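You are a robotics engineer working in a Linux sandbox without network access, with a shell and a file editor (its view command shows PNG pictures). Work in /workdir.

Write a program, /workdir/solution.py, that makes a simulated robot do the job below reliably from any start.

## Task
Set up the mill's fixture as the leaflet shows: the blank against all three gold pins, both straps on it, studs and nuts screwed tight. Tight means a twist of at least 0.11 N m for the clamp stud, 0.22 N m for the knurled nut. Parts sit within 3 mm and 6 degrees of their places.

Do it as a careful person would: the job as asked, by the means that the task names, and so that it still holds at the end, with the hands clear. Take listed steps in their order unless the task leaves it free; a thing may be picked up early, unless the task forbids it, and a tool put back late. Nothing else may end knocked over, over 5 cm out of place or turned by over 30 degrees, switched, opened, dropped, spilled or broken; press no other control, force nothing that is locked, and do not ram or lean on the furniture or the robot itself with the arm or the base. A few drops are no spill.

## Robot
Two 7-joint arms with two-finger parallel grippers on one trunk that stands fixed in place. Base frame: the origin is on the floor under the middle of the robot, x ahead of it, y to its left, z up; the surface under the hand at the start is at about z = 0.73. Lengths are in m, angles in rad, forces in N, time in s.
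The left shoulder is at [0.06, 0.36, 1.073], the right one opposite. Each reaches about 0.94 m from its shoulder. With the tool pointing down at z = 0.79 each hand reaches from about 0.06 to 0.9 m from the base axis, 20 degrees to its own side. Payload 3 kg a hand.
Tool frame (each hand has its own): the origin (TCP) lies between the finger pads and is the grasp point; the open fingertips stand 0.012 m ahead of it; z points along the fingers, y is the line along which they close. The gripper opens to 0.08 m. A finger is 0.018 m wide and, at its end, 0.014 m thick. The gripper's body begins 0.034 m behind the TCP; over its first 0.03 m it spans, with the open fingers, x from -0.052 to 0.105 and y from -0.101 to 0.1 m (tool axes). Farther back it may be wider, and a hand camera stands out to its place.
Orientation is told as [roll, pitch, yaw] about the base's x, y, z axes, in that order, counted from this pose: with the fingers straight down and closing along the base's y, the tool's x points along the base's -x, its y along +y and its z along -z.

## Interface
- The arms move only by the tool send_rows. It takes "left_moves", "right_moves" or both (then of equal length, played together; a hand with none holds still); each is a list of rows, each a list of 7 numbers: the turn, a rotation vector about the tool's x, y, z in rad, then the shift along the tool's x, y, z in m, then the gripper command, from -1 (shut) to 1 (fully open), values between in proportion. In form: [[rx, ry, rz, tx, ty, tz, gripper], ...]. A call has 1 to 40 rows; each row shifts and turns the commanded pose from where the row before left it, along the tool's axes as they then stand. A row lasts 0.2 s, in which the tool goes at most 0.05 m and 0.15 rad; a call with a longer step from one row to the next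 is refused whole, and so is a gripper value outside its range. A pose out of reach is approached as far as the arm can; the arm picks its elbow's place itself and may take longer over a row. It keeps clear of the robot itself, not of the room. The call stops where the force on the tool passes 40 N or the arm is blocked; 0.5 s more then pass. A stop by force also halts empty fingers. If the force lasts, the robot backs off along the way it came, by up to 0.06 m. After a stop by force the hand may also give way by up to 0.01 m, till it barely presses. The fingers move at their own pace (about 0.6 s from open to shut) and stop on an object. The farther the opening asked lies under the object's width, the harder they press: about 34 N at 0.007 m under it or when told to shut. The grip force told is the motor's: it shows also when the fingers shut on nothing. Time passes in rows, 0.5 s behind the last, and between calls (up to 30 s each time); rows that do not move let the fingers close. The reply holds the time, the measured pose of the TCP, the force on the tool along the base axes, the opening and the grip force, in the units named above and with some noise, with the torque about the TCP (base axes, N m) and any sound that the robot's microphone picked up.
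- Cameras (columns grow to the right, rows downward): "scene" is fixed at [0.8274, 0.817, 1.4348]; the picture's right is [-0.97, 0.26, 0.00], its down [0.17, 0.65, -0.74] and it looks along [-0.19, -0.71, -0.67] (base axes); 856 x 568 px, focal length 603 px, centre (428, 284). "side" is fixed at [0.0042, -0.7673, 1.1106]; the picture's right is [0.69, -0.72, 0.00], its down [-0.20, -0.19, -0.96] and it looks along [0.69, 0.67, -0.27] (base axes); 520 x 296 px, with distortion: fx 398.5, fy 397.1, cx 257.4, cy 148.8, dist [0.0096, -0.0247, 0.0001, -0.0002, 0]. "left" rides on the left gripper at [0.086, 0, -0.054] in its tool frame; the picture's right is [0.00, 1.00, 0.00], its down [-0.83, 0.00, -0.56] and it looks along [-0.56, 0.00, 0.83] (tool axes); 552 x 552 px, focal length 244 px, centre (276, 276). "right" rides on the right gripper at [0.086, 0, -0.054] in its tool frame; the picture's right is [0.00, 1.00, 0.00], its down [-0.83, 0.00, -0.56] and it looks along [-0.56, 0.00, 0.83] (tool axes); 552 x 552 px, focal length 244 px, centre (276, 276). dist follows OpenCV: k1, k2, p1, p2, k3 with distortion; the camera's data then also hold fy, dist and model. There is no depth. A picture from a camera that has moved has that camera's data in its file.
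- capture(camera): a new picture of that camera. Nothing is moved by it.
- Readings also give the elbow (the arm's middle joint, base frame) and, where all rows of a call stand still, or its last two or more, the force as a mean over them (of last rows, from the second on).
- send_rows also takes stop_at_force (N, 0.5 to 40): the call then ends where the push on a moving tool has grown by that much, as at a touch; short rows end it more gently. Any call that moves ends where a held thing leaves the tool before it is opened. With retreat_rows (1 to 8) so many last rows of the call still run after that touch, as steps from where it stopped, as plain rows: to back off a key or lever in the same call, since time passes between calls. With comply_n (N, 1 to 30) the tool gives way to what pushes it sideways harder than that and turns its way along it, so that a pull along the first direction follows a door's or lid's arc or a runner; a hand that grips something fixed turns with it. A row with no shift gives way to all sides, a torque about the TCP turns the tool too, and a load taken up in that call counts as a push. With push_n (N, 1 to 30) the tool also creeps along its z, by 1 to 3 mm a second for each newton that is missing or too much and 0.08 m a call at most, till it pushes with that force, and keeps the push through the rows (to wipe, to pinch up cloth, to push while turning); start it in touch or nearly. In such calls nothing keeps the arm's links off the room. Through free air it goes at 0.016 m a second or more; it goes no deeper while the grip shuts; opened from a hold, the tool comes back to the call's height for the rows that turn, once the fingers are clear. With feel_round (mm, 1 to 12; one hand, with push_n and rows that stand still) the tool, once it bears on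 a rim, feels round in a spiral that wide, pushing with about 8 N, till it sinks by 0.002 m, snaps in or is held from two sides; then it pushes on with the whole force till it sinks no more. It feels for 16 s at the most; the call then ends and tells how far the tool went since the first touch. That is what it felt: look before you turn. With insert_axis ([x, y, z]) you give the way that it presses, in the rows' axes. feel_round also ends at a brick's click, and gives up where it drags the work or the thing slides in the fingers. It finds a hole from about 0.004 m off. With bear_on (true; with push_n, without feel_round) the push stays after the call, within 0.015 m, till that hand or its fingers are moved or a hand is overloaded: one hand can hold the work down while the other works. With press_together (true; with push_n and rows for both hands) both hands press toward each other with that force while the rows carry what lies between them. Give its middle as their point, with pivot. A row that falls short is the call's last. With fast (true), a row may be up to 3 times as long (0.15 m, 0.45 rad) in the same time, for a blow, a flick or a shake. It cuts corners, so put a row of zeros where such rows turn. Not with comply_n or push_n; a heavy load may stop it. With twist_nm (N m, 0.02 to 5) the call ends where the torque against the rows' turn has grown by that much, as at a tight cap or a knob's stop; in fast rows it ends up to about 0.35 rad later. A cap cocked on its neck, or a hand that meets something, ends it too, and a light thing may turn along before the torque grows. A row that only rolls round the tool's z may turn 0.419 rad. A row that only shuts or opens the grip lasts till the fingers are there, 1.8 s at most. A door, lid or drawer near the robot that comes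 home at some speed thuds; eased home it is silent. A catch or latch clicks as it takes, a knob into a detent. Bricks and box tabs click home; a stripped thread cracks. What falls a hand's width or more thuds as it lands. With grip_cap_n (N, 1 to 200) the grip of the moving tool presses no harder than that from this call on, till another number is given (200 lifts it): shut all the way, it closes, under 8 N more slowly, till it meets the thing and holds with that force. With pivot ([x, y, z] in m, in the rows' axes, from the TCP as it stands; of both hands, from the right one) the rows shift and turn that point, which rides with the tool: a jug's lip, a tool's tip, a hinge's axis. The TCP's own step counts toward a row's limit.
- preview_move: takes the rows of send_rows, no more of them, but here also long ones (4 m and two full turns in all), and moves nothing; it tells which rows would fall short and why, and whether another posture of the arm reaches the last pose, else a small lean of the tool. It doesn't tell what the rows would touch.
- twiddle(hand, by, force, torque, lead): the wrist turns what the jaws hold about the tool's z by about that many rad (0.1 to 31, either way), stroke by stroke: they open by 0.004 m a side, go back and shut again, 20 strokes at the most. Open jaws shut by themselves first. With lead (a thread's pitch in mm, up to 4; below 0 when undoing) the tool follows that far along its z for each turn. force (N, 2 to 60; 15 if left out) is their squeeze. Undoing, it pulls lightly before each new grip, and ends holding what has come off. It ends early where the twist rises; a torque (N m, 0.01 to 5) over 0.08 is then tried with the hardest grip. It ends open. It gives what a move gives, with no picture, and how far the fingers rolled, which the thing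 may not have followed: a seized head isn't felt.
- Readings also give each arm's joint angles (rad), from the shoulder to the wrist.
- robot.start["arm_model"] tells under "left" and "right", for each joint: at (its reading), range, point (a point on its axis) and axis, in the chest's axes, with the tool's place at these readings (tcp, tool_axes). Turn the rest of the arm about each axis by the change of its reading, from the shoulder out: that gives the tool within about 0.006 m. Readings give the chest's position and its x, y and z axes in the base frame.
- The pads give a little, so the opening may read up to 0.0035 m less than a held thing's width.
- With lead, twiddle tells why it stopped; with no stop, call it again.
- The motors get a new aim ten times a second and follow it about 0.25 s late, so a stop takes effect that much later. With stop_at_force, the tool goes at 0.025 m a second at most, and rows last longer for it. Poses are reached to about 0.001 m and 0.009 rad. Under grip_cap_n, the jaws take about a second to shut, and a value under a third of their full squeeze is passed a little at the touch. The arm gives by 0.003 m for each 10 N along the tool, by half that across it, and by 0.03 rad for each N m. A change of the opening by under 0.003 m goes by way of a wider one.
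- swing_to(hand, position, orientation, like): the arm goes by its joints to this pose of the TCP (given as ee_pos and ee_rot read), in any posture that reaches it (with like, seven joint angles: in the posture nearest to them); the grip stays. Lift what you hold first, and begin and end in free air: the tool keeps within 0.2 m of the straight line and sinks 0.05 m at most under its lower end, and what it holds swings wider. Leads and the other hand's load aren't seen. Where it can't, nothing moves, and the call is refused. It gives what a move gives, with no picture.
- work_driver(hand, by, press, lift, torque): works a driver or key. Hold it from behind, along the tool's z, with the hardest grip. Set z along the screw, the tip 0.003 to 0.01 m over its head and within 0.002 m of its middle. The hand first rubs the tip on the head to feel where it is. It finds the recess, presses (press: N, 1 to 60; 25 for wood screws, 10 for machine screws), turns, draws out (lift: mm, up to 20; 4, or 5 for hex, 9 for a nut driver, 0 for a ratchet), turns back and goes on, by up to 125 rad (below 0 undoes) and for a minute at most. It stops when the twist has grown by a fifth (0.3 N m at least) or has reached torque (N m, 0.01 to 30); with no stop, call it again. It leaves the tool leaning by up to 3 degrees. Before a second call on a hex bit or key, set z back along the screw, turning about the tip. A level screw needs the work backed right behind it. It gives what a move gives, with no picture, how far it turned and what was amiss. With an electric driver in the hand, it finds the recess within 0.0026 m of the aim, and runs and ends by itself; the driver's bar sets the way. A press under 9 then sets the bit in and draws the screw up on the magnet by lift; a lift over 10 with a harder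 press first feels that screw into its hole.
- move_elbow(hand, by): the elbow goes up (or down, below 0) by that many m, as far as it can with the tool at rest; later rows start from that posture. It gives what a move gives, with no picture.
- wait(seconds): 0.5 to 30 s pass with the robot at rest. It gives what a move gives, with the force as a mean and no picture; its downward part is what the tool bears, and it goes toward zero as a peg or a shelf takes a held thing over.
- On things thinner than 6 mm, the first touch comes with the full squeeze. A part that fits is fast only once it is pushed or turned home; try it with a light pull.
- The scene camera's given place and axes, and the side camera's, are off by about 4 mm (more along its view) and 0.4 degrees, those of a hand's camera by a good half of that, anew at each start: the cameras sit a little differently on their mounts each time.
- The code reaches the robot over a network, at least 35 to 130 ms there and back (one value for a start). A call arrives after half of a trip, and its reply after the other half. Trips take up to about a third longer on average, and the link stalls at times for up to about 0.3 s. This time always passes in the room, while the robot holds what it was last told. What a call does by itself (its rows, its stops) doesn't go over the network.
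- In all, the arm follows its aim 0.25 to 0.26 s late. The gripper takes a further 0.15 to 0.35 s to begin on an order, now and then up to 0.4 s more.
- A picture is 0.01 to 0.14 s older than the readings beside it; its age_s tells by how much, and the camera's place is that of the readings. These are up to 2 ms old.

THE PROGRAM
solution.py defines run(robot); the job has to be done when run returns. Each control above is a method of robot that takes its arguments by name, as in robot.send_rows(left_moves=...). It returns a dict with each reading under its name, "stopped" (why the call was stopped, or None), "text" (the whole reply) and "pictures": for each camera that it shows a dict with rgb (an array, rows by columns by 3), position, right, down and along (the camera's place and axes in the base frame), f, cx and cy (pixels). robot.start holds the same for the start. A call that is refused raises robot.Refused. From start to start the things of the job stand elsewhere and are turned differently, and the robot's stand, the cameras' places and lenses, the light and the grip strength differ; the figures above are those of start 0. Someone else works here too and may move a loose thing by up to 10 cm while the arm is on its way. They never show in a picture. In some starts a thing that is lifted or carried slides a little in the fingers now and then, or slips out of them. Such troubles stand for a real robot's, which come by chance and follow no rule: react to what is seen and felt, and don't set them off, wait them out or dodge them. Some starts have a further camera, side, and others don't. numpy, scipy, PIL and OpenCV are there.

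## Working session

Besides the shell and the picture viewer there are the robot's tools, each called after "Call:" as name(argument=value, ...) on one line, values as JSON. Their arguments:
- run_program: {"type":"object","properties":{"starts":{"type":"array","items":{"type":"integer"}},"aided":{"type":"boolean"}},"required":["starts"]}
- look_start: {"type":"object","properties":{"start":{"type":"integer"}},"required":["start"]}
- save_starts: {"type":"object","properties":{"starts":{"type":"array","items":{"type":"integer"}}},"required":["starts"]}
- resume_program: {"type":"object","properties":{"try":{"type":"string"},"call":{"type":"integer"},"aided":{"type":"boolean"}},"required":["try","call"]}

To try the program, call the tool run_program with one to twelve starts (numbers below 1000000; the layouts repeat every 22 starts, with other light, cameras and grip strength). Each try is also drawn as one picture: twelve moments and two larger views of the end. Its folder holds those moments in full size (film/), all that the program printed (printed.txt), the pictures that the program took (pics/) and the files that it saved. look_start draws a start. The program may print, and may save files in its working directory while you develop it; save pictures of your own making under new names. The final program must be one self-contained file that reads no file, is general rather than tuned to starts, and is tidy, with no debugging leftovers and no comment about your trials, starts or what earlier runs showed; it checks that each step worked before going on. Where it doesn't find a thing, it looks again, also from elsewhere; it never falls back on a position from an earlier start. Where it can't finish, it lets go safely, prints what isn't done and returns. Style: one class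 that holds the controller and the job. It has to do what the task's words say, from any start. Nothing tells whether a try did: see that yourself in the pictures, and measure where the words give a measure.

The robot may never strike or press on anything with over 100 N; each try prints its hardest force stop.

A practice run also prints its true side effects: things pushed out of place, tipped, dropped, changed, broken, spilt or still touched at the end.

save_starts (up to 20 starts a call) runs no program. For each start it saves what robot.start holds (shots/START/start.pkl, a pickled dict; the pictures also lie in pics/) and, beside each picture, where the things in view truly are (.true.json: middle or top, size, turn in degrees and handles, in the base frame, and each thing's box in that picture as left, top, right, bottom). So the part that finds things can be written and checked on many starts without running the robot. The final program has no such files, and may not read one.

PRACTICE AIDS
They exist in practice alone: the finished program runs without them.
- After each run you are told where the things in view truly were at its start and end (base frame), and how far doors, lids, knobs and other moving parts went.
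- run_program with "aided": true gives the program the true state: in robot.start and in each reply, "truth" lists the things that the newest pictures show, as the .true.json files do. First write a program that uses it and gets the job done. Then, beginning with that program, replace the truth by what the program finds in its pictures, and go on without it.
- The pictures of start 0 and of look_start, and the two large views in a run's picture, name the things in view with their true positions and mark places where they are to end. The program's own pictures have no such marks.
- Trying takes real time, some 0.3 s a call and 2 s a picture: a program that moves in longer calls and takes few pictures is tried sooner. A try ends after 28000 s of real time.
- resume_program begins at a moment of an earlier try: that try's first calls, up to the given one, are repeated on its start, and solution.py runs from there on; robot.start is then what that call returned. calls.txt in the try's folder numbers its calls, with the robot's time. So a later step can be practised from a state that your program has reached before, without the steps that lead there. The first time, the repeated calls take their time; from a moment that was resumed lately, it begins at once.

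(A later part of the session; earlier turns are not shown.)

```bash
cd /workdir && cat src/a_head* src/a2_kinds*
```

```text
"""Sets up the milling fixture as its leaflet shows.

The hand cameras are calibrated on the fixture's holes, and the parts are found by fitting their
outlines to several pictures. Each part is then carried to its place, by way of a free spot on the
table where one grip cannot do it, and every step is checked by touch and by sight.
Lengths are in metres; the tables of shapes are in millimetres.
"""
import contextlib
import functools
import itertools
from types import SimpleNamespace as Record

import cv2
import numpy as np
from scipy.spatial.transform import Rotation
import sys; sys.path.insert(0, "/workdir/dev"); from dbg import *  #D

MM = 0.001
QUARTER = np.pi / 2
UP = np.array([0.0, 0.0, 1.0])
DOWN_POSE = np.diag([-1.0, 1.0, -1.0])
HANDS = ("left", "right")
SIDE = {"left": 1, "right": -1}
WOOD, GREY, BLACK, GOLD, BLUE, RED = 1, 2, 4, 8, 16, 32


def turn(x=0.0, y=0.0, z=0.0):
    """The matrix of a rotation vector."""
    return cv2.Rodrigues(np.array([x, y, z], float))[0]


def rotvec(matrix):
    return Rotation.from_matrix(matrix).as_rotvec()


def frame(place=(0.0, 0.0, 0.0), axes=np.eye(3)):
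    pose = np.eye(4)
    pose[:3, :3], pose[:3, 3] = axes, place
    return pose


def carry(pose, points):
    """Points of a frame, told in its parent's axes."""
    return points @ pose[:3, :3].T + pose[:3, 3]


def shifted(pose, shift):
    return frame(pose[:3, 3] + shift, pose[:3, :3])


def swung(pose, point, rotation):
    """A pose turned by a rotation vector about a point."""
    return frame(point, turn(*rotation)) @ shifted(pose, -point)


def line(start, goal, step):
    """Poses that lead straight from one to another in steps that a row can make."""
    shift, rotation = (goal - start)[:3, 3], rotvec(goal[:3, :3] @ start[:3, :3].T)
    count = int(max(np.linalg.norm(shift) / step, np.linalg.norm(rotation) / 0.13)) + 1
    return [frame(start[:3, 3] + share * shift, turn(*share * rotation) @ start[:3, :3])
            for share in np.arange(1, count + 1) / count]


def unit(vectors):
    return vectors / (np.linalg.norm(vectors, axis=-1, keepdims=True) + 1e-12)


def circle(radius, z, x=0.0, y=0.0, corners=24):
    angle = np.linspace(0, 2 * np.pi, corners, endpoint=False)
    return np.c_[x + radius * np.cos(angle), y + radius * np.sin(angle), np.full(corners, z)] * MM


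def oblong(x0, x1, y0, y1, z):
    return np.array([[x0, y0, z], [x1, y0, z], [x1, y1, z], [x0, y1, z]]) * MM


def along_edges(corners):
    """Points all along the edges of a polygon."""
    return np.linspace(corners, np.roll(corners, 1, axis=0), 24).reshape(-1, 3)


def shadow(points):
    """Points along the edge of the shadow that a thing casts straight down on z = 0."""
    return along_edges(points[cv2.convexHull(points[:, :2].astype(np.float32), returnPoints=False)[:, 0]]) * [1, 1, 0]


def piece(colour, *layers):
    """A convex body through level outlines, from the lowest to the highest."""
    return Record(colour=colour, points=np.vstack(layers), foot=layers[0], top=layers[-1])


def rod(colour, radius, z0, z1, x=0.0, y=0.0):
    return piece(colour, circle(radius, z0, x, y), circle(radius, z1, x, y))


def bevelled(colour, radius, z0, z1, bevel=0.7):
    return piece(colour, circle(radius - bevel, z0), circle(radius, z0 + bevel),
                 circle(radius, z1 - bevel), circle(radius - bevel, z1))


def spigot(colour, radius, length, x=0.0):
    return piece(colour, circle(0.62 * radius, 0, x), circle(radius, 2.7, x), circle(radius, length, x))


def box(colour, x0, x1, y0, y1, z0, z1):
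    return piece(colour, oblong(x0, x1, y0, y1, z0), oblong(x0, x1, y0, y1, z1))


def globe(colour, radius, z):
    return piece(colour, *(circle(radius * np.cos(a), z + radius * np.sin(a))
                           for a in np.linspace(-1.5, 1.5, 11)))


# The fixture's frame: x ahead, y to the left, the origin on the plate under the blank's middle.
PINS = [(33.6, 30), (33.6, -30), (16.3, 68.5)]
BUTTONS = [(0, -47.8), (14, 47.8), (-14, 47.8)]
STUDS = [(0, 93), (0, -93)]
POSTS = [(0, 127), (0, -127)]
BALL = (-52, 75)
BLOCK = (-52, -72)
PLATE_MARKS = ([(*p, 9.5) for p in PINS] + [(*p, 6.4) for p in BUTTONS + POSTS + [BALL]]
               + [(*p, 5.3) for p in STUDS] + [(-52, -60, 4.4), (-52, -84, 4.4)]
               + [(x, y, 5.0) for x in (60, -58) for y in (18, -18)])
PLATE_HEIGHT, TABLE_GUESS = 0.060, 0.73
CAMERA_MOUNT = frame((0.086, 0, -0.0545), np.array([[0, -0.826, -0.563], [1, 0, 0], [0, -0.563, 0.826]]))
FIXTURE = [box(GREY, -96, 96, -96, 96, -60, -39), box(GREY, -108, -96, -26, -10, -60, -42),
           box(GREY, -75, 75, -150, 150, -24, 0)]
PLATE = Record(pieces=[], holes=[circle(r, 0, x, y) for x, y, r in PLATE_MARKS], middle=np.zeros(3))

UPRIGHT, INVERTED, LYING = turn(), turn(x=np.pi), turn(y=np.pi / 2)
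SIDEWAYS = [turn(x=np.pi / 2), turn(x=-np.pi / 2)]
PEG_RESTS = [UPRIGHT, LYING, INVERTED]
SLOT = np.vstack([circle(6, 14, 7)[np.r_[18:24, 0:7]], circle(6, 14, -7)[6:19]])


def face(width, z0, z1, half=0, stations=(0, -5, 5), pose=np.eye(4), least=6, risk=0.0):
    """Where the fingers can close along y on a part: the patch they meet, and the least of it that holds."""
    return Record(width=width, z0=z0, z1=z1, half=half, stations=stations, pose=pose, least=least, risk=risk)


def kind(colour, pieces, rests, count, faces=(), folds=0, holes=()):
    """A sort of part, with its origin under its middle.

    rests: the ways it can lie; folds: its symmetry about z (0 for a round part).
    """
    points = np.vstack([body.points for body in pieces])
    return Record(colour=colour, pieces=pieces, rests=rests, count=count, faces=faces, folds=folds,
                  holes=holes, points=points, middle=(points.max(0) + points.min(0)) / 2)


KINDS = {
    "wide tray": kind(GREY, [box(GREY, -82, 82, -102, 102, 0, 20)], [UPRIGHT], 1, folds=2),
    "narrow tray": kind(GREY, [box(GREY, -34.5, 34.5, -122.5, 122.5, 0, 12),
                               *(rod(0, radius, z, z + 7, 1.5, y) for y in (93.5, 47.5)
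                                 for radius, z in ((8, 12), (4, 19)))], [UPRIGHT], 1, folds=2),
    "blank": kind(GREY, [box(GREY, -60, 60, -25, 25, 0, 28)], [UPRIGHT, SIDEWAYS[0], LYING], 1,
                  [face(50, 0, 28, 60, (0, -9, 9, -22, 22, -38, 38), least=8),
                   face(28, -25, 25, 60, (0, -30, 30), frame(14 * MM * UP, SIDEWAYS[0]), least=8)], folds=2),
    "strap": kind(BLACK, [piece(BLACK, oblong(-50, 50, -15, 15, 0), oblong(-50, 50, -15, 15, 6.5),
                                oblong(-28, 50, -15, 15, 14))], [UPRIGHT, INVERTED, *SIDEWAYS, LYING], 2,
                  [face(30, 0, 14, 48, (0, -16, 16, -32, 32)),
                   face(14, -15, 15, 48, (-20, 22), frame(7 * MM * UP, SIDEWAYS[0]), risk=0.5)], folds=1, holes=[SLOT]),
    "block": kind(RED, [spigot(0, 4, 10, -12), spigot(0, 4, 10, 12), box(RED, -21, 21, -11, 11, 10, 28),
                        box(GREY, -9, 9, -9, 9, 28, 32)], [UPRIGHT, SIDEWAYS[0], LYING, INVERTED], 1,
                  [face(22, 10, 28, 21, (0, -12, 12)), face(42, 10, 28, 11, pose=frame(axes=turn(z=QUARTER)))],
                  folds=2),
    "nut": kind(GOLD, [bevelled(GOLD, 11, 0, 7), bevelled(GOLD, 17.1, 7, 21)],
                [*PEG_RESTS, turn(y=0.6), turn(y=1.15)], 2, [face(34, 7, 21, stations=[0])], holes=[circle(5.8, 21)]),
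    "post": kind(BLUE, [spigot(BLUE, 5.5, 12), bevelled(BLUE, 9.8, 12, 54)], PEG_RESTS, 2, [face(20, 12, 54)]),
    "pin": kind(GOLD, [spigot(GOLD, 5.5, 12), bevelled(GOLD, 7.8, 12, 44, 1)], PEG_RESTS, 3, [face(16, 12, 43)]),
    "button": kind(BLACK, [spigot(BLACK, 5.5, 12), bevelled(BLACK, 8.8, 12, 26)], PEG_RESTS, 3, [face(18, 12, 26)]),
    "stud": kind(GREY, [spigot(0, 5, 10), rod(GREY, 10, 10, 45),
                        piece(GREY, circle(5, 45), circle(5, 82.5), circle(3.5, 84))], [UPRIGHT, LYING], 2,
                 [face(10, 55, 82, stations=[0]), face(20, 10, 45, stations=[0], risk=0.3)]),
    "ball": kind(GREY, [spigot(0, 5.5, 12), bevelled(GREY, 9, 12, 24.6), rod(0, 3.2, 24.6, 35), globe(GREY, 7.9, 42)],
                 [UPRIGHT, LYING], 1, [face(18, 12, 24), face(16, 38, 46, stations=[0], least=8, risk=1.0)]),
    "washer": kind(GREY, [bevelled(GREY, 13, 0, 5, 0.5)], [UPRIGHT], 2, [face(26, 0, 5, stations=[0], least=3)],
                   holes=[circle(6, 5)]),
}
PEGS = ("button", "pin", "post", "ball", "block")
SHIFTABLE = ("blank", "strap")
SPIGOTS = {"stud": 10, "button": 12, "pin": 12, "post": 12, "ball": 12, "block": 10}

# The grip that slips at the seat, the knurl's width and the height to grip it at, and the torques to try.
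SCREWS = {"stud": Record(clutch=16, width=20, knurl=50.5 * MM, torques=(0.2, 0.2, 0.17, 0.15)),
          "nut": Record(clutch=10, width=34, knurl=18 * MM, torques=(0.34, 0.34, 0.3, 0.27))}
LEAD, STROKE = 1.5 * MM, 5.7
PIN_PLAY = (0.55 * MM, 0.8 * MM)

# The leaflet's steps: the part, its place on the fixture, its yaw, and how deep it goes in or on.
STEPS = ([("stud", (*p, -10), 0, 10) for p in STUDS] + [("button", (*p, -12), 0, 12) for p in BUTTONS]
         + [("pin", (*p, -12), 0, 12) for p in PINS] + [("post", (*p, -12), 0, 12) for p in POSTS]
         + [("block", (*BLOCK, -10), QUARTER, 10), ("ball", (*BALL, -12), 0, 12),
            ("blank", (1.2, 1.1, 14), QUARTER, 18)]
         + [("strap", (*p, 42), QUARTER * np.sign(p[1]), 32) for p in STUDS]
         + [("washer", (*p, 56), 0, 18) for p in STUDS] + [("nut", (*p, 61), 0, 13) for p in STUDS])

# What is looked over before the blank, before each nut and at the end.
REVIEWS = {"blank": ("stud", *PEGS), "nut": SHIFTABLE, None: SHIFTABLE}

CELL = 2.5 * MM
AREA = (0.32, 1.04, -0.70, 0.74)
GRID, BORDER = (288, 576), 40
LIKELY, CLEAR, SURE = 0.28, 0.45, 0.55

# Clearances round the hand, as (beside, above, the cost of falling short of them).
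MARGINS = [(1.25 * MM, 0.2 * MM, np.inf), (2.5 * MM, 1.5 * MM, 1.0), (5 * MM, 3 * MM, 0.3), (10 * MM, 5 * MM, 0.1)]
TILTS = np.radians([side * angle for angle in (0, 10, 20, 30, 38, 45, 52, 60, 75, 90, 105, 117, 128, 142, 180)
                    for side in (1, -1)])
SPINS = 36
MID_ROLL, ROLL_SPAN = -0.785, 2.6
TAKING_GAP, LEAVING_GAP, TIGHT_GAP = 4, 2.5, 2
LIMITS = {"stud": dict(tilt=0), "nut": dict(tilt=0), "washer": dict(drop=7 * MM, push=8),
          "blank": dict(offset=0, shift=np.array([-3.5, -3.5, 0]) * MM), **{name: dict(push=14) for name in PEGS}}
DETOUR = 1.2

# Further ways to set a part down for a new grip: its rest, and a pose from which it may fall into that.
TURNOVERS = {name: [(LYING, turn(y=1.83))] for name in (*PEGS, "nut")}
TURNOVERS["block"] += [(SIDEWAYS[0], turn(x=1.83))]
TURNOVERS["nut"] += [(UPRIGHT, UPRIGHT)]
TURNOVERS |= {"stud": [(LYING, None)], "blank": [(LYING, None)], "strap": [(LYING, None), (INVERTED, None)],
              "washer": []}
HOVER = 0.055
PARKED = [-0.4, -0.55, 0, 2.65, 0, 1.0, -0.4]

# The underside of the wrist and the forearm: bowls, each so far back from the wrist and so far to its left.
BOWL = np.vstack([circle(65 * np.sin(a), -65 * np.cos(a), corners=12) for a in (0.3, 0.7, 1.1, 1.5)])
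BOWLS = [(0, 0), (0, 0.085), (0.09, 0), (0.09, 0.07), (0.18, 0.02)]
```

```bash
cd /workdir && cat src/b_hand.py src/b2_grasp.py
```

```text
def hand_boxes(width):
    """The gripper as boxes (x0, x1, y0, y1, z0, z1 in the tool's frame) at an opening in mm."""
    finger = [(-9, 9, 0, 14, -9, 12), (-10, 10, 7, 20, -18, -9), (-11, 11, 10, 26, -34, -18)]
    boxes = [(x0, x1, *sorted((side * (width / 2 + y0), side * (width / 2 + y1))), z0, z1)
             for x0, x1, y0, y1, z0, z1 in finger for side in (1, -1)]
    return boxes + [(-19, 19, -102, 102, -48, -34), (-25, 25, -104, 104, -66, -48),
                    (-32, 32, -104, 104, -100, -66), (-53, -30, -17, 17, -89, -46),
                    (72, 95, -16, 16, -88, -48), (95, 109, -16, 16, -88, -56), (30, 75, -6, 6, -92, -68),
                    (-60, 60, -60, 60, -150, -108), (-48, 48, -48, 48, -215, -150)]


def project(view, points):
    """Pixel positions (column, row) of points, and their depths."""
    local = (points - view.place) @ view.axes
    depth = np.maximum(local[..., 2], 0.01)
    return local[..., :2] * (view.f / depth)[..., None] + view.centre, depth


def on_level(view, pixels, z):
    """Where the rays through pixels meet the level z."""
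    rays = np.c_[(pixels - view.centre) / view.f, np.ones(len(pixels))] @ view.axes.T
    return view.place + rays * ((z - view.place[2]) / np.minimum(rays[:, 2], -0.05))[:, None]


def sample(image, pixels, smooth=False, outside=0):
    """An image's values at pixel positions, given as rows x columns x 2."""
    return cv2.remap(image, pixels.astype(np.float32), None,
                     cv2.INTER_LINEAR if smooth else cv2.INTER_NEAREST,
                     borderMode=cv2.BORDER_CONSTANT, borderValue=outside)


def paint(image, pixels, value):
    """Fills the convex hull of pixel positions."""
    hull = cv2.convexHull(np.round(np.clip(pixels, -4000, 4000) * 8).astype(np.int32))
    cv2.fillConvexPoly(image, hull, value, shift=3)


def disc(radius):
    return cv2.getStructuringElement(cv2.MORPH_ELLIPSE, (2 * round(radius) + 1,) * 2)


def slopes(view, points, normals):
    """How many pixels each point moves along its normal in the picture for a metre in the room."""
    pixels, depth = project(view, points)
    along = ((pixels - view.centre) * normals).sum(1) / view.f
    return (np.c_[normals, -along] * (view.f / depth)[:, None]) @ view.axes.T


def robust_step(jacobian, gaps, weights, stiffness, pull, scale):
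    """A Gauss-Newton step that discounts outliers; stiffness and pull tell what is known before."""
    step = np.zeros(jacobian.shape[1])
    for width in (4 * scale, 2 * scale, scale, scale):
        w = weights / (1 + ((gaps - jacobian @ step) / width) ** 2)
        step = np.linalg.solve(jacobian.T @ (jacobian * w[:, None]) + stiffness,
                               jacobian.T @ (w * gaps) + stiffness @ pull)
    return step


def find_edges(view, points, normals, reach, colours=None):
    """How far along its normal each outline point's edge lies in the picture, and how sure that is."""
    steps = np.arange(-reach - 2, reach + 2.01, 0.5)
    lines = project(view, points)[0][:, None] + normals[:, None] * steps[:, None]
    values = sample(view.rgb, lines, True).astype(np.float32)
    change = np.linalg.norm(values[:, 2:] - values[:, :-2], axis=2)
    change /= np.sqrt(values[:, 1:-1].mean(2) + 10)
    middle = change[:, 3:-3]
    merit = np.sqrt(middle) * (middle >= change[:, 2:-4]) * (middle >= change[:, 4:-2])
    merit *= np.exp(-0.5 * (steps[4:-4] / reach) ** 2)
    if colours is not None:
        own = ((sample(view.labels, lines) & colours[:, None]) > 0).astype(np.float32)
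        merit *= 1 + (own[:, :-8] + own[:, 1:-7] - own[:, 7:-1] - own[:, 8:]).clip(-0.5, 2)
    rows, best = np.arange(len(points)), merit.argmax(1)
    before, peak, after = (change[rows, best + k] for k in (2, 3, 4))
    offset = 0.25 * (after - before) / np.maximum(2 * peak - before - after, 1e-3)
    return steps[best + 4] + offset.clip(-0.5, 0.5), (merit[rows, best] > 0) * peak ** 2 / (peak ** 2 + 1)


def edge_field(rgb):
    """At each pixel the direction of the edge, as a doubled angle, weighted by how clear it is."""
    image = np.sqrt(cv2.GaussianBlur(rgb.astype(np.float32), (0, 0), 0.7) + 10)
    dx, dy = cv2.Sobel(image, -1, 1, 0), cv2.Sobel(image, -1, 0, 1)
    xx, yy, xy = (np.einsum("ijk,ijk->ij", a, b) for a, b in ((dx, dx), (dy, dy), (dx, dy)))
    field = np.dstack([xx - yy, 2 * xy]) / (xx + yy + 5)[..., None]
    return np.round(cv2.GaussianBlur(field, (0, 0), 0.7) * 127).astype(np.int8)


def trace(view, loop, spacing):
    """Evenly spaced points on a convex loop, their pixels, and their outward normals in the picture."""
    loop = np.vstack([loop, loop[:1]])
    pixels = project(view, loop)[0]
    sides = pixels[1:] - pixels[:-1]
    lengths = np.hypot(*sides.T) + 1e-6
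    ends = np.cumsum(lengths)
    count = int(min(max(ends[-1] / spacing, 8), 90))
    at = (np.arange(count) + 0.5) * (ends[-1] / count)
    side = np.searchsorted(ends, at)
    back = ((ends[side] - at) / lengths[side])[:, None]
    normals = sides[:, ::-1] / lengths[:, None] * [1, -1]
    normals *= np.sign((normals * pixels[1:] * lengths[:, None]).sum())
    return Record(points=loop[side + 1] + (loop[side] - loop[side + 1]) * back,
                  pixels=pixels[side + 1] - sides[side] * back, normals=normals[side],
                  fence=normals, limits=(normals * pixels[1:]).sum(1))


def outline(view, shape, pose, spacing=3):
    """The edges that a part shows to a camera: points, normals, colours within and weights."""
    eye = (view.place - pose[:3, 3]) @ pose[:3, :3]
    hulls = []
    for body in shape.pieces:
        points = carry(pose, body.points)
        order = cv2.convexHull(project(view, points)[0].astype(np.float32), returnPoints=False)
        hulls.append(trace(view, points[order[:, 0]], spacing))
    loops = [(trace(view, carry(pose, hole), spacing), None, 0, 0.8) for hole in shape.holes
             if eye[2] > hole[0, 2]]
    for body, hull in zip(shape.pieces, hulls):
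        loops.append((hull, body, body.colour, 1.0 if body.colour else 0.5))
        above = eye[2] > body.top[0, 2]
        if len(body.points) < 100 and (above or eye[2] < body.foot[0, 2]):
            loops.append((trace(view, carry(pose, body.top if above else body.foot), spacing), body, 0, 0.4))
    rows = []
    for loop, body, colour, weight in loops:
        row = np.empty((len(loop.points), 7))
        row[:, :3], row[:, 3:5], row[:, 5], row[:, 6] = loop.points, loop.normals, colour, weight
        for other, around in zip(shape.pieces, hulls):
            if body is not None and other is not body:
                within = (loop.pixels @ around.fence.T - around.limits).max(1) < 0.7
                in_front = (eye[2] > other.foot[0, 2] if other.foot[0, 2] > body.foot[0, 2]
                            else eye[2] < other.top[0, 2])
                row[within, 6] *= 0 if in_front else 0.5
        rows.append(row[row[:, 6] > 0])
    rows = np.vstack(rows)
    return rows[:, :3], rows[:, 3:5], rows[:, 5].astype(np.uint8), rows[:, 6]


def colour_spots(shape, axes):
    """Points on the upper side of a part turned by axes, which show its colour from all around."""
    spots = []
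    for body in shape.pieces:
        if body.colour == shape.colour:
            points = body.points @ axes.T
            middle = (points.max(0) + points.min(0)) / 2
            upper = points[points[:, 2] > middle[2] + 0.4 * (points[:, 2].max() - middle[2])]
            upper = middle + (upper[::-(-len(upper) // 7)] - middle) * [0.7, 0.7, 0.9]
            spots += [upper, middle + (upper - middle) * [0.75, 0.75, 1]]
    return np.vstack(spots)


def settled(shape, pose):
    """The pose with a small lean taken out, or None if the part leans clearly."""
    axes = pose[:3, :3]
    if shape.folds:
        nearest = axes[:, np.abs(axes[2]).argmax()]
        lean, limit = np.cross(nearest * np.sign(nearest[2]), UP), 0.055
    elif abs(axes[2, 2]) > 0.7:
        lean, limit = np.cross(axes[:, 2] * np.sign(axes[2, 2]), UP), 0.13
    else:
        lean, limit = np.cross(axes[:, 2], unit(axes[:, 2] * [1, 1, 0])), 0.13
    if np.linalg.norm(lean) > limit:
        return None
    axes = turn(*lean) @ axes
    return frame(carry(pose, shape.middle) - axes @ shape.middle, axes)


@functools.cache
def hand_points(width):
    """Points on the gripper's skin at an opening in mm; all but the fingers are taken a little larger."""
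    boxes = np.array(hand_boxes(width), float).reshape(-1, 3, 2)
    boxes[6:] += [-2, 2]
    points = []
    for index, bounds in enumerate(boxes):
        spacing = 7 if index < 6 else 11 if bounds[2, 1] > -60 else 20
        ticks = [np.linspace(low, high, int(np.ceil((high - low) / spacing)) + 1) for low, high in bounds]
        grid = np.stack(np.meshgrid(*ticks), -1).reshape(-1, 1, 3)
        buried = ((grid > boxes[..., 0]) & (grid < boxes[..., 1])).all(2).any(1)
        points.append(grid[~buried & (grid[:, 0, 2] > bounds[2, 0] - (index < 6)), 0])
    return np.vstack(points) * MM


@functools.cache
def grasps_of(name):
    """The ways to hold a sort of part: tool poses in its frame, each with its width and its risk."""
    shape, grasps = KINDS[name], {}
    low, high = shape.points.min(0) - MM, shape.points.max(0) + MM
    for face in shape.faces:
        span = face.z1 - face.z0
        patch = np.mgrid[-face.half:face.half + 0.1, 0:1, face.z0 + 0.5:face.z1].reshape(3, -1).T * MM
        body = hand_points(face.width)[hand_points(face.width)[:, 2] < -31 * MM]
        heights = np.linspace(face.z0 + min(7, span / 2), face.z1 - min(4, span / 2), 2 + span // 14)
        for tilt, x, z, depth, flip in itertools.product(TILTS, face.stations, heights, (0, 4, 7, 10.5),
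                                                         (0, np.pi) if shape.folds == 1 else (0,)):
            axes = turn(y=tilt) @ DOWN_POSE @ turn(z=flip)
            tcp = np.array([x, 0, z]) * MM - axes[:, 2] * depth * MM
            on_pad = (patch - tcp) @ axes / MM
            contact = ((np.abs(on_pad[:, 0]) < 8.5) & (np.abs(on_pad[:, 2] - 1.5) < 9.7)).sum()
            contact /= 17 if face.half else 1
            pose = face.pose @ frame(tcp, axes)
            points = carry(pose, body)
            if contact >= face.least and not ((points > low) & (points < high)).all(1).any():
                risk = (face.risk + 1.2 * min(abs(tilt), 1) + 1.5 * max(1 - contact / min(14, span), 0) ** 2
                        + abs(x) / (face.half or 15) + 0.01 * abs(on_pad[:, 2].mean()))
                grasps[face.width, tilt, flip, *np.round(tcp / (2 * MM))] = Record(
                    pose=pose, width=face.width, risk=risk, tilt=abs(tilt), offset=abs(x), rough=False)
    return list(grasps.values())


def pinches_of(part):
    """Rough grips across a part as it lies, from all sides, good enough to drag it."""
    points, pinches = carry(part.pose, part.shape.points), []
    for yaw, tilt in itertools.product(np.arange(0, 2 * np.pi, np.pi / 12), (0, 0.5, -0.5, 0.9, -0.9)):
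        level = turn(z=yaw)
        low, high = (points @ level).min(0), (points @ level).max(0)
        width = 2 * round((high[1] - low[1]) / (2 * MM))
        lowest = max(low[2] + (2.5 + 12.6 * np.cos(tilt) + 9 * abs(np.sin(tilt))) * MM, high[2] - 0.028)
        heights = {lowest, max(lowest, high[2])} if width <= 80 - 2 * TAKING_GAP else ()
        for offset, z in itertools.product((0, 0.2, -0.2, 0.4, -0.4), heights):
            tcp = np.r_[(low + high)[:2] / 2 + [offset * (high - low)[0] + 7 * MM * np.sin(tilt), 0], z]
            pose = np.linalg.solve(part.pose, frame(level @ tcp, level @ turn(y=tilt) @ DOWN_POSE))
            pinches.append(Record(pose=pose, width=width, tilt=0, offset=0, rough=True,
                                  risk=abs(tilt) + 3 * abs(offset) + width / 10 + (z > lowest)))
    return pinches


def middle_of(part):
    return carry(part.pose, part.shape.middle)


def apart(shape, pose, other):
    """How far any point of a part moves from one pose to another."""
    return np.linalg.norm(carry(pose, shape.points) - carry(other, shape.points), axis=1).max()


def spun(pose, count):
    """A pose turned about its own z in so many equal steps."""
    return np.array([pose @ frame(axes=turn(z=2 * np.pi * step / count)) for step in range(count)])


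def resting(shape, axes):
    """The pose of a part, turned by axes, that lies on z = 0 with its middle over the origin."""
    return frame(-(axes @ shape.middle) - UP * ((shape.points - shape.middle) @ axes[2]).min(), axes)


def station(poses, **traits):
    """A place where a hand takes or leaves a part, with all the poses that are alike there."""
    usual = dict(final=False, tilt=np.inf, offset=np.inf, risk=0, depth=0, push=4, drop=0, gap=TAKING_GAP,
                 shift=np.zeros(3), misses=(), settled=None)
    return Record(poses=poses, **usual | traits)


def let_fall(place, **traits):
    """A station at which a part is let go a little above its rest, which leaves room for a slanting hand."""
    return Record(**vars(place) | dict(drop=5 * MM, risk=place.risk + 0.8, settled=place) | traits)
```

```bash
cd /workdir && cat src/e_plan.py src/f_arm.py
```

```text
    def posture(self, hand, tools):
        """How the arm stands, elbow up, at each tool pose; the risk is infinite where it cannot."""
        x, z = tools[:, :3, 0], tools[:, :3, 2]
        flange = tools[:, :3, 3] - 0.207 * z - self.shoulder[hand]
        forearm = unit(flange) - 0.4 * UP
        for _ in range(4):
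            outward = unit(forearm - z * (forearm * z).sum(1, keepdims=True))
            wrist = flange - 0.088 * outward
            span = np.linalg.norm(wrist, axis=1, keepdims=True)
            dip = 0.212 + np.arccos(np.minimum((span ** 2 + 0.0476) / (0.7856 * span), 1))
            across = unit(np.cross(UP, wrist))
            forearm = (wrist * np.cos(dip) + np.cross(across, wrist) * np.sin(dip)) / span
        span, bend = span[:, 0], np.minimum((np.cross(forearm, z) * across).sum(1), (outward * forearm).sum(1))
        roll = SIDE[hand] * np.arctan2((np.cross(outward, x) * z).sum(1), -(outward * x).sum(1))
        roll = (roll - MID_ROLL + np.pi) % (2 * np.pi) - np.pi
        risk = 40 * np.maximum(span - 0.695, 0) + np.maximum(0.5 - bend, 0) + 0.2 * (roll / ROLL_SPAN) ** 6
        risk[(span > 0.713) | (span < 0.25) | (bend < 0.2) | (np.abs(roll) > ROLL_SPAN)
             | (SIDE[hand] * tools[:, 1, 3] < -0.27)] = np.inf
        return Record(risk=risk, wrist=wrist + self.shoulder[hand], forearm=forearm, aside=np.cross(outward, z),
                      roll=roll + MID_ROLL, bend=bend)

    def height_maps(self, without=None):
        """The height of everything but one part on a fine grid, a layer for each of the MARGINS."""
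        heights = cv2.resize(np.maximum(self.clutter, np.float32(self.table)), None, fx=2, fy=2)
        bodies = [carry(pose, body.points) for pose, body in self.bodies(without)]
        for points in sorted(bodies, key=lambda points: points[:, 2].max()):
            paint(heights, 2 * self.cells(points, AREA), points[:, 2].max())
        return cv2.merge([cv2.dilate(heights, disc(2 * beside / CELL)) + above for beside, above, _ in MARGINS])

    def intrusion(self, maps, poses, points):
        """How deep points that ride on each pose reach into each layer of the height maps."""
        to_grid = np.array([[0, 2, 0, -2 * AREA[2]], [2, 0, 0, -2 * AREA[0]], [0, 0, CELL, 0]]) / CELL
        rows, points = (to_grid @ poses).astype(np.float32), np.c_[points, np.ones(len(points))].astype(np.float32)
        depths = np.empty((len(poses), len(MARGINS)))
        for first in range(0, len(poses), 200):
            column, row, z = rows[first:first + 200].transpose(1, 0, 2) @ points.T
            layers = cv2.split(cv2.remap(maps, column, row, cv2.INTER_NEAREST, borderMode=cv2.BORDER_REPLICATE))
            depths[first:first + 200] = np.transpose([(layer - z).max(1) for layer in layers])
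        return depths

    def arm_intrusion(self, maps, hand, tools):
        """The same for the undersides of the wrist and the forearm."""
        arm, poses = self.posture(hand, tools), np.tile(np.eye(4), (len(BOWLS), len(tools), 1, 1))
        poses[..., :3, 3] = [arm.wrist - back * arm.forearm + left * arm.aside for back, left in BOWLS]
        return self.intrusion(maps, poses.reshape(-1, 4, 4), BOWL).reshape(len(BOWLS), len(tools), -1).max(0)

    def rate(self, station, grasps, maps):
        """For each hand and grasp: the least risk of holding a part at a station, and in which of its poses."""
        tools = station.poses @ np.array([grasp.pose for grasp in grasps])[:, None]
        tools[..., 2, 3] += station.drop
        usable = np.array([grasp.tilt <= station.tilt and grasp.offset <= station.offset for grasp in grasps])[:, None]
        usable = usable & (tools[..., 2, 2] < -0.45) & (np.abs(tools[..., 2, 1]) < 0.45)
        risks, tools = np.full((2, *usable.shape), np.inf), tools[usable]
        widths = np.array([grasp.width + 2 * station.gap for grasp in grasps])[np.nonzero(usable)[0]]
        reach = np.array([self.posture(hand, tools).risk for hand in HANDS])
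        depths = np.full((2, len(tools), len(MARGINS)), np.inf)
        for width in set(widths):
            able = (widths == width) & (reach.min(0) < np.inf)
            depths[:, able] = np.max([self.intrusion(maps, frame(station.shift * part) @ tools[able], hand_points(width))
                                      for part in ((0, 0.5, 1) if station.shift.any() else (0,))], axis=0)
        for index, hand in enumerate(HANDS):
            able = (reach[index] < np.inf) & (depths[index, :, 0] <= 0)
            if able.any():
                depths[index, able] = np.maximum(depths[index, able], self.arm_intrusion(maps, hand, tools[able]))
        for missed in station.misses:
            reach += 2 * (np.abs((tools - missed) * [1, 1, 1, 20]).max((1, 2)) < 0.4)
        risks[:, usable] = (reach + 0.5 * (1 + tools[:, 2, 2]) + 3 * np.abs(tools[:, 2, 1]) + station.risk
                            + np.where(depths > 0, [margin[2] for margin in MARGINS], 0).sum(2))
        return risks.min(2), risks.argmin(2)

    def way_out(self, part, maps):
        """The shortest level shift that frees a part from what overhangs it."""
        points = carry(part.pose, part.shape.points)
        rim = shadow(points)
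        if self.intrusion(maps, frame(UP * (points[:, 2].max() + 4 * MM))[None], rim)[0, 0] < 0:
            return np.zeros(3)
        shifts = np.vstack([circle(length, 0) for length in range(3, 100, 3)])
        poses = np.array([frame(shift + UP * (points[:, 2].min() + 5 * MM)) for shift in shifts])
        free = self.intrusion(maps, poses, rim)[:, 1] < 0
        return shifts[free.argmax()] * free.any()

    def free_spots(self, part):
        """Places on the table, within reach of both hands if possible, each with its risk."""
        bare = np.zeros(GRID, np.uint8)
        for pose, body in self.bodies(part):
            paint(bare, self.cells(carry(pose, body.points), AREA), 1)
        bare = self.bench & (1 - bare) & (self.clutter == 0)
        room = np.minimum(cv2.distanceTransform(bare, cv2.DIST_L2, 5) * CELL, 0.08)
        places = np.dstack([*np.indices(GRID) * CELL, np.zeros(GRID)]) + [AREA[0], AREA[2], self.table]
        reach = np.max([np.linalg.norm((places - shoulder)[..., :2], axis=2) for shoulder in self.shoulder.values()], 0)
        risk = np.where(room > 0.025, 8 * (0.08 - room) + 3 * np.maximum(reach - 0.72, 0), np.inf)
        spots = []
        while len(spots) < 6 and risk.min() < np.inf:
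            cell = np.unravel_index(risk.argmin(), GRID)
            spots.append((places[cell], risk[cell]))
            risk[np.linalg.norm(places - places[cell], axis=2) < 0.08] = np.inf
        return spots

    def stopovers(self, part, ways, maps):
        """Stations at which a part can be set down to be gripped anew: on the table, or in a free hole."""
        shape, stations, spots = part.shape, [], self.free_spots(part)
        for rest, falling in ways:
            on_axis = rest is UPRIGHT and not shape.folds
            spins, ground = SPINS if on_axis else shape.folds or 2, shadow(carry(resting(shape, rest), shape.points))
            for place, risk in [] if on_axis and part.name == "stud" else spots:
                turns = spun(frame(place), 1 if on_axis else 12)
                for pose in turns[self.intrusion(maps, turns, ground + 0.01 * UP)[:, 3] < 0]:
                    stations.append(station(spun(pose @ resting(shape, rest), spins), risk=risk))
                    if falling is not None:
                        stations.append(let_fall(stations[-1], poses=spun(pose @ resting(shape, falling), spins)))
            for hole in [*POSTS, BALL] if on_axis and part.name in SPIGOTS else []:
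                mouth, depth = self.fixture @ frame(np.r_[hole, 0] * MM), SPIGOTS[part.name] * MM
                if self.intrusion(maps, mouth[None], circle(5, 5))[0, 0] < 0:
                    poses = spun(shifted(mouth, -depth * UP), SPINS)
                    stations.append(station(poses, depth=depth, push=14, risk=0.8, gap=LEAVING_GAP))
                    stations.append(let_fall(stations[-1]))
        return stations

    def goal(self, name, place, yaw, depth):
        pose = self.fixture @ frame(np.multiply(place, MM), turn(z=yaw))
        return station(spun(pose, KINDS[name].folds or SPINS), final=True, depth=depth * MM, gap=LEAVING_GAP,
                       **LIMITS.get(name, {}))

    def plan(self, part, goals):
        """The first move of the surest way that takes a part to one of the goals, or None."""
        goals = goals + [let_fall(goal) for goal in goals if part.name in PEGS]
        return self.plan_with(part, goals, TAKING_GAP) or self.plan_with(part, goals, TIGHT_GAP)

    def plan_with(self, part, goals, gap):
        """Plans with more and more grips and stopovers, till the way is good enough."""
        maps, move, stations = self.height_maps(part), None, []
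        source = station(spun(part.pose, part.shape.folds or SPINS), gap=gap, misses=part.misses,
                         shift=np.zeros(3) if part.goal else self.way_out(part, maps))
        for limit, ways, good in ((0.45, None, 0.9), (np.inf, None, 2.2), (np.inf, [(UPRIGHT, None)], 5.5),
                                  (np.inf, TURNOVERS[part.name], np.inf)):
            grasps = [grasp for grasp in grasps_of(part.name) if grasp.risk < limit]
            added = [source, *goals] if ways is None else self.stopovers(part, ways, maps)
            stations = added if ways is None else stations + added
            for place in added:
                place.risks, place.turns = self.rate(place, grasps, maps)
            leaving = np.array([place.risks for place in stations])
            taking = np.array([(place.settled or place).risks for place in stations]) + [g.risk for g in grasps]
            onward = np.array([0 if place.final else np.inf for place in stations])
            for _ in range(5):
                onward[0] = np.inf
                ahead = leaving + onward[:, None, None]
                totals = taking + ahead.min(0)
                onward = np.minimum(onward, totals.min((1, 2)) + DETOUR)
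            if totals[0].min() < np.inf:
                hand, grasp = np.unravel_index(totals[0].argmin(), totals[0].shape)
                goal = stations[ahead[:, hand, grasp].argmin()]
                move = Record(part=part, hand=HANDS[hand], grasp=grasps[grasp], opening=grasps[grasp].width + 2 * gap,
                              source=source.poses[source.turns[hand, grasp]], shift=source.shift, goal=goal,
                              target=goal.poses[goal.turns[hand, grasp]], risk=totals[0].min())
                if move.risk < good:
                    break
        return move

    def plan_drag(self, part):
        """A move that drags a part to where it has more room, or None."""
        maps, points, pinches = self.height_maps(part), carry(part.pose, part.shape.points), pinches_of(part)
        floor = (np.abs(maps[..., 0] - points[:, 2].min()) < 5 * MM) & cv2.resize(self.bench, None, fx=2, fy=2)
        room = cv2.distanceTransform(floor, cv2.DIST_L2, 5).clip(0, 25) * CELL / 2
        moves = []
        for shift in np.vstack([circle(length, 0, corners=16) for length in (25, 45)]):
            path = sample(room, 2 * self.cells(shadow(points) + np.linspace(0, shift, 8)[:, None], AREA))
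            blocked = (path == 0).sum(1)
            if blocked[-1] == 0 and blocked.max() == blocked[0]:
                risks = self.rate(station(part.pose[None], shift=shift), pinches, maps)[0]
                risks += [pinch.risk for pinch in pinches]
                hand, pinch = np.unravel_index(risks.argmin(), risks.shape)
                reach = min(np.linalg.norm(points[0] + shift - shoulder) for shoulder in self.shoulder.values())
                moves.append(Record(part=part, hand=HANDS[hand], grasp=pinches[pinch], source=part.pose, shift=shift,
                                    opening=pinches[pinch].width + 2 * TAKING_GAP,
                                    risk=risks.min() - 100 * path[-1].min() + 20 * max(reach - 0.75, 0)))
        return min((move for move in moves if move.risk < np.inf), key=lambda move: move.risk, default=None)

    # Moving

    def tool(self, hand):
        axes = Rotation.from_euler("xyz", self.state[f"{hand}_ee_rot"]).as_matrix() @ DOWN_POSE
        return frame(self.state[f"{hand}_ee_pos"], axes)

    def width(self, hand):
        return self.state[f"{hand}_width"] / MM

    def note(self, hand, reply, aimed=None):
        """Keeps track of the commanded pose, round which the measured one scatters."""
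        self.state, doubt = reply, self.doubt[hand]
        if aimed is None or reply["stopped"]:
            self.aim[hand], doubt[:] = self.tool(hand), (20, 2)
            return
        error = np.linalg.solve(aimed, self.tool(hand))
        way = np.linalg.norm((aimed - self.aim[hand])[:3, 3])
        strayed = np.linalg.norm([error[:3, 3], rotvec(error[:3, :3])], axis=1) > (3 * MM, 0.05)
        doubt += 0.02 + np.array([doubt[1] * (8 * way) ** 2, 0]) + 20 * strayed
        trust = doubt / (doubt + 1) * (way > MM)
        doubt *= 1 - trust
        self.aim[hand] = aimed @ frame(trust[0] * error[:3, 3], turn(*trust[1] * rotvec(error[:3, :3])))

    def send(self, hand, poses, openings=None, **options):
        """Takes the tool through poses, a row for each; tells why it stopped early, if it did."""
        openings = np.broadcast_to(self.opening[hand] if openings is None else openings, len(poses)).clip(0, 80)
        for first in range(0, max(len(poses) - 1, 1), 39):
            chain = [self.aim[hand], *poses[first:first + 40]]
            steps = [np.linalg.solve(*pair) for pair in zip(chain, chain[1:])]
            rows = [[*rotvec(step[:3, :3]), *step[:3, 3], opening / 40 - 1]
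                    for step, opening in zip(steps, openings[first:])]
            reply = self.robot.send_rows(**{f"{hand}_moves": np.round(rows, 6).tolist()}, **options)
            self.note(hand, reply, None if "push_n" in options else chain[-1])
            if reply["stopped"] or np.abs(self.aim[hand] - chain[-1]).max() > 0.025:
                break
        self.opening[hand] = float(openings[-1])
        return self.state["stopped"]

    def grip(self, hand, opening, **options):
        self.send(hand, [self.aim[hand]], opening, **options)

    def crossing(self, hand, start, goal, step):
        """Poses from one to another along a straight line, on which the wrist stays bent and rolls evenly."""
        ends, poses = self.posture(hand, np.array([start, goal])), np.linspace(start, goal, 1000)
        pointing, inward = poses[:, :3, 2].copy(), unit((self.shoulder[hand] - poses[:, :3, 3]) * [1, 1, 0])
        for bow in np.arange(0, 1, 0.1):
            z = unit(pointing + bow * inward * np.sin(np.linspace(0, np.pi, len(poses)))[:, None])
            y = unit(np.cross(z, [1, 0, 0]))
            poses[:, :3, :3] = np.stack([np.cross(y, z), y, z], axis=2)
            arm = self.posture(hand, poses)
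            if arm.bend.min() > min(0.4, ends.bend.min() - 0.02):
                break
        rolls = SIDE[hand] * (arm.roll - np.linspace(*ends.roll, len(poses)))
        poses[:, :3, :3] = poses[:, :3, :3] @ Rotation.from_rotvec(rolls[:, None] * UP).as_matrix()
        change = np.diff(poses, axis=0, prepend=poses[:1])
        rows = np.cumsum(np.maximum(np.linalg.norm(change[:, :3, 3], axis=1) / step,
                                    np.linalg.norm(change[:, :3, :3], axis=(1, 2)) / np.sqrt(2) / 0.13))
        return poses[np.searchsorted(rows, np.linspace(0, rows[-1], int(rows[-1]) + 2))]

    def straight(self, hand, goal, step=0.02, **options):
        return self.send(hand, line(self.aim[hand], goal, step), **options)

    def rise(self, hand, height, **options):
        return self.straight(hand, shifted(self.aim[hand], height * UP), **options)

    def headroom(self, hand, tools, load=None):
        """How far each tool pose has to rise for the hand and its load to pass well over everything."""
        maps = cv2.dilate(self.height_maps(load), np.ones((17, 17), np.uint8))
        points = hand_points(max(self.opening[hand], round(self.width(hand), -1)))
        if load:
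            points = np.vstack([points, carry(load.held, along_edges(load.shape.points))])
        depths = np.maximum(self.intrusion(maps, tools, points), self.arm_intrusion(maps, hand, tools))
        lowest = (tools[:, 2, :3] @ points.T).min(1) + tools[:, 2, 3]
        return np.maximum(depths[:, -1] + 0.015, self.table + (0.04 if load else 0.085) - lowest)

    def travel(self, hand, goal, opening=None, load=None):
        """Rises, crosses over everything and comes down to the goal; a load is carried slowly and low."""
        if self.active not in (hand, None):
            self.park(self.active)
        self.active = hand
        if opening is not None:
            self.opening[hand] = opening
        self.raise_elbow(hand)
        start = self.aim[hand]
        way = self.crossing(hand, start, goal, 0.02 if load else 0.04)
        heights, rows = way[:, 2, 3], np.arange(len(way))
        needed = heights + self.headroom(hand, way, load)
        if load:
            needed[[0, -1]] = np.maximum(needed, heights)[[0, -1]]
            way[:, 2, 3] = (needed - 0.025 * np.maximum(np.abs(rows - rows[:, None]) - 1, 0)).max(1)
        else:
            way[:, 2, 3] = np.maximum(heights, needed.max())
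        stopped = self.send(hand, [*line(start, way[0], 0.03), *way, way[-1], *line(way[-1], goal, 0.02), goal])
        log("  travel", hand, goal[:3, 3] * 1000, "z", np.round(way[::3, 2, 3] * 1000).astype(int), "err", (self.tool(hand) - goal)[:3, 3] * 1000, rotvec(self.tool(hand)[:3, :3] @ goal[:3, :3].T) * 100, np.array(self.state[hand + "_joint angles"]))  #D
        self.raise_elbow(hand)
        return not stopped and np.abs(self.tool(hand) - goal).max() < 0.03

    def raise_elbow(self, hand):
        """Keeps the arm in the upright plane that the planning takes for granted."""
        def slant():
            return abs(np.sin(self.state[f"{hand}_joint angles"][1:3]).prod())

        if slant() > 0.35:
            self.note(hand, self.robot.move_elbow(hand=hand, by=0.3), self.aim[hand])
            log("elbow", hand, np.array(self.state[hand + "_joint angles"]))  #D
        if slant() > 0.55:
            self.unwind(hand)

    def unwind(self, hand):
        """Swings an arm high above the table into its resting posture."""
        self.rise(hand, max(self.table + 0.3 - self.aim[hand][2, 3], 0))
        place = self.parking(hand)[:3, 3].tolist()
        self.note(hand, self.robot.swing_to(hand=hand, position=place, orientation=[0, 0, 0], like=PARKED))
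        log("swung", hand, np.array(self.state[hand + "_joint angles"]))  #D

    def parking(self, hand):
        return frame((0.40, 0.50 * SIDE[hand], self.table + 0.32), DOWN_POSE)

    def park(self, hand):
        """Takes a hand out of the way."""
        self.active = None
        arrived = any(self.travel(hand, self.parking(hand)) for _ in range(2))
        if not arrived or abs(self.state[f"{hand}_joint angles"][2]) > 0.5:
            self.unwind(hand)
        self.active = None

    # Looking

    def look(self, hand):
        view = self.make_view(hand, self.robot.capture(camera=hand)["pictures"][hand], self.width(hand) * MM)
        if hand in self.gains:
            self.label(view)
            for part in self.parts:
                if "tray" in part.name and part.pose is not None:
                    self.hide(view, part.pose, part.shape.pieces[0])
        return view

    def viewpoint(self, hand, point, lean, yaw, distance):
        """A tool pose from which the hand's camera sees a point; lean and yaw count from the arm's line."""
        toward = unit((point - self.shoulder[hand]) * [1, 1, 0])
        axes = turn(z=np.arctan2(toward[1], toward[0])) @ turn(y=-lean) @ turn(z=yaw) @ DOWN_POSE
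        sight = unit(CAMERA_MOUNT[:3, 2] - 0.15 * CAMERA_MOUNT[:3, 1])
        tool = frame(point - axes @ (distance * sight + CAMERA_MOUNT[:3, 3]), axes)
        tools = np.array([shifted(tool, -back * toward) for back in np.arange(0, 0.4, 0.01)])
        tools[:, 2, 3] += np.maximum(self.headroom(hand, tools), 0)
        return tools[(self.posture(hand, tools).risk < 0.5).argmax()]

    def sweep(self, hand, yaw=0.0):
        """Pictures of the hand's half of the table."""
        views = []
        for x, pitch, y in [(0.55, 0.2, y) for y in (0.1, 0.32, 0.54)] + [(0.745, 0, y) for y in (0.54, 0.32, 0.1)]:
            axes = turn(z=yaw * SIDE[hand]) @ turn(y=pitch) @ DOWN_POSE
            self.travel(hand, frame((x, y * SIDE[hand], self.table + 0.25), axes), 80)
            views.append(self.look(hand))
        return views

    def get_bearings(self):
        """Finds the fixture, calibrates both hand cameras on it, and maps the table."""
        self.park("right")
        views = {hand: self.sweep(hand) for hand in HANDS}
        rings = [found for hand in HANDS for view in views[hand]
                 if (found := self.gold_rings(view, self.table + PLATE_HEIGHT))]
        if not rings:
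            raise RuntimeError("the fixture was not found")
        middle = np.median([found[0].mean(0) for found in rings], axis=0) - np.r_[np.mean(PINS, axis=0), 0] * MM
        for hand in reversed(HANDS):
            for lean, yaw in ((0, 0), (0.3, 0), (0, 1.3), (0.3, 1.3), (0.3, -1.3), (0, -1.3)):
                tool = self.viewpoint(hand, middle, lean, yaw, 0.21)
                self.travel(hand, shifted(tool, UP * max(middle[2] + 0.09 - tool[2, 3], 0)))
                views[hand].append(self.look(hand))
            misfit = self.calibrate(hand, views[hand])
            log("calibrated", hand, misfit, self.plate[hand][:3, 3] * 1000, self.mount[hand][:3, 3] * 1000)  #D
            if misfit > 0.7:
                raise RuntimeError(f"the {hand} camera could not be calibrated on the fixture")
        left, right = self.plate.values()
        self.fixture = frame((left[:3, 3] + right[:3, 3]) / 2, left[:3, :3])
        self.table = self.fixture[2, 3] - PLATE_HEIGHT
        for hand in HANDS:
            self.balance(hand, views[hand])
            for view in views[hand]:
                self.label(view)
        views = views["left"] + views["right"]
        self.map_table(views)
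        self.search(self.parts, views)
        self.map_clutter(views)
```

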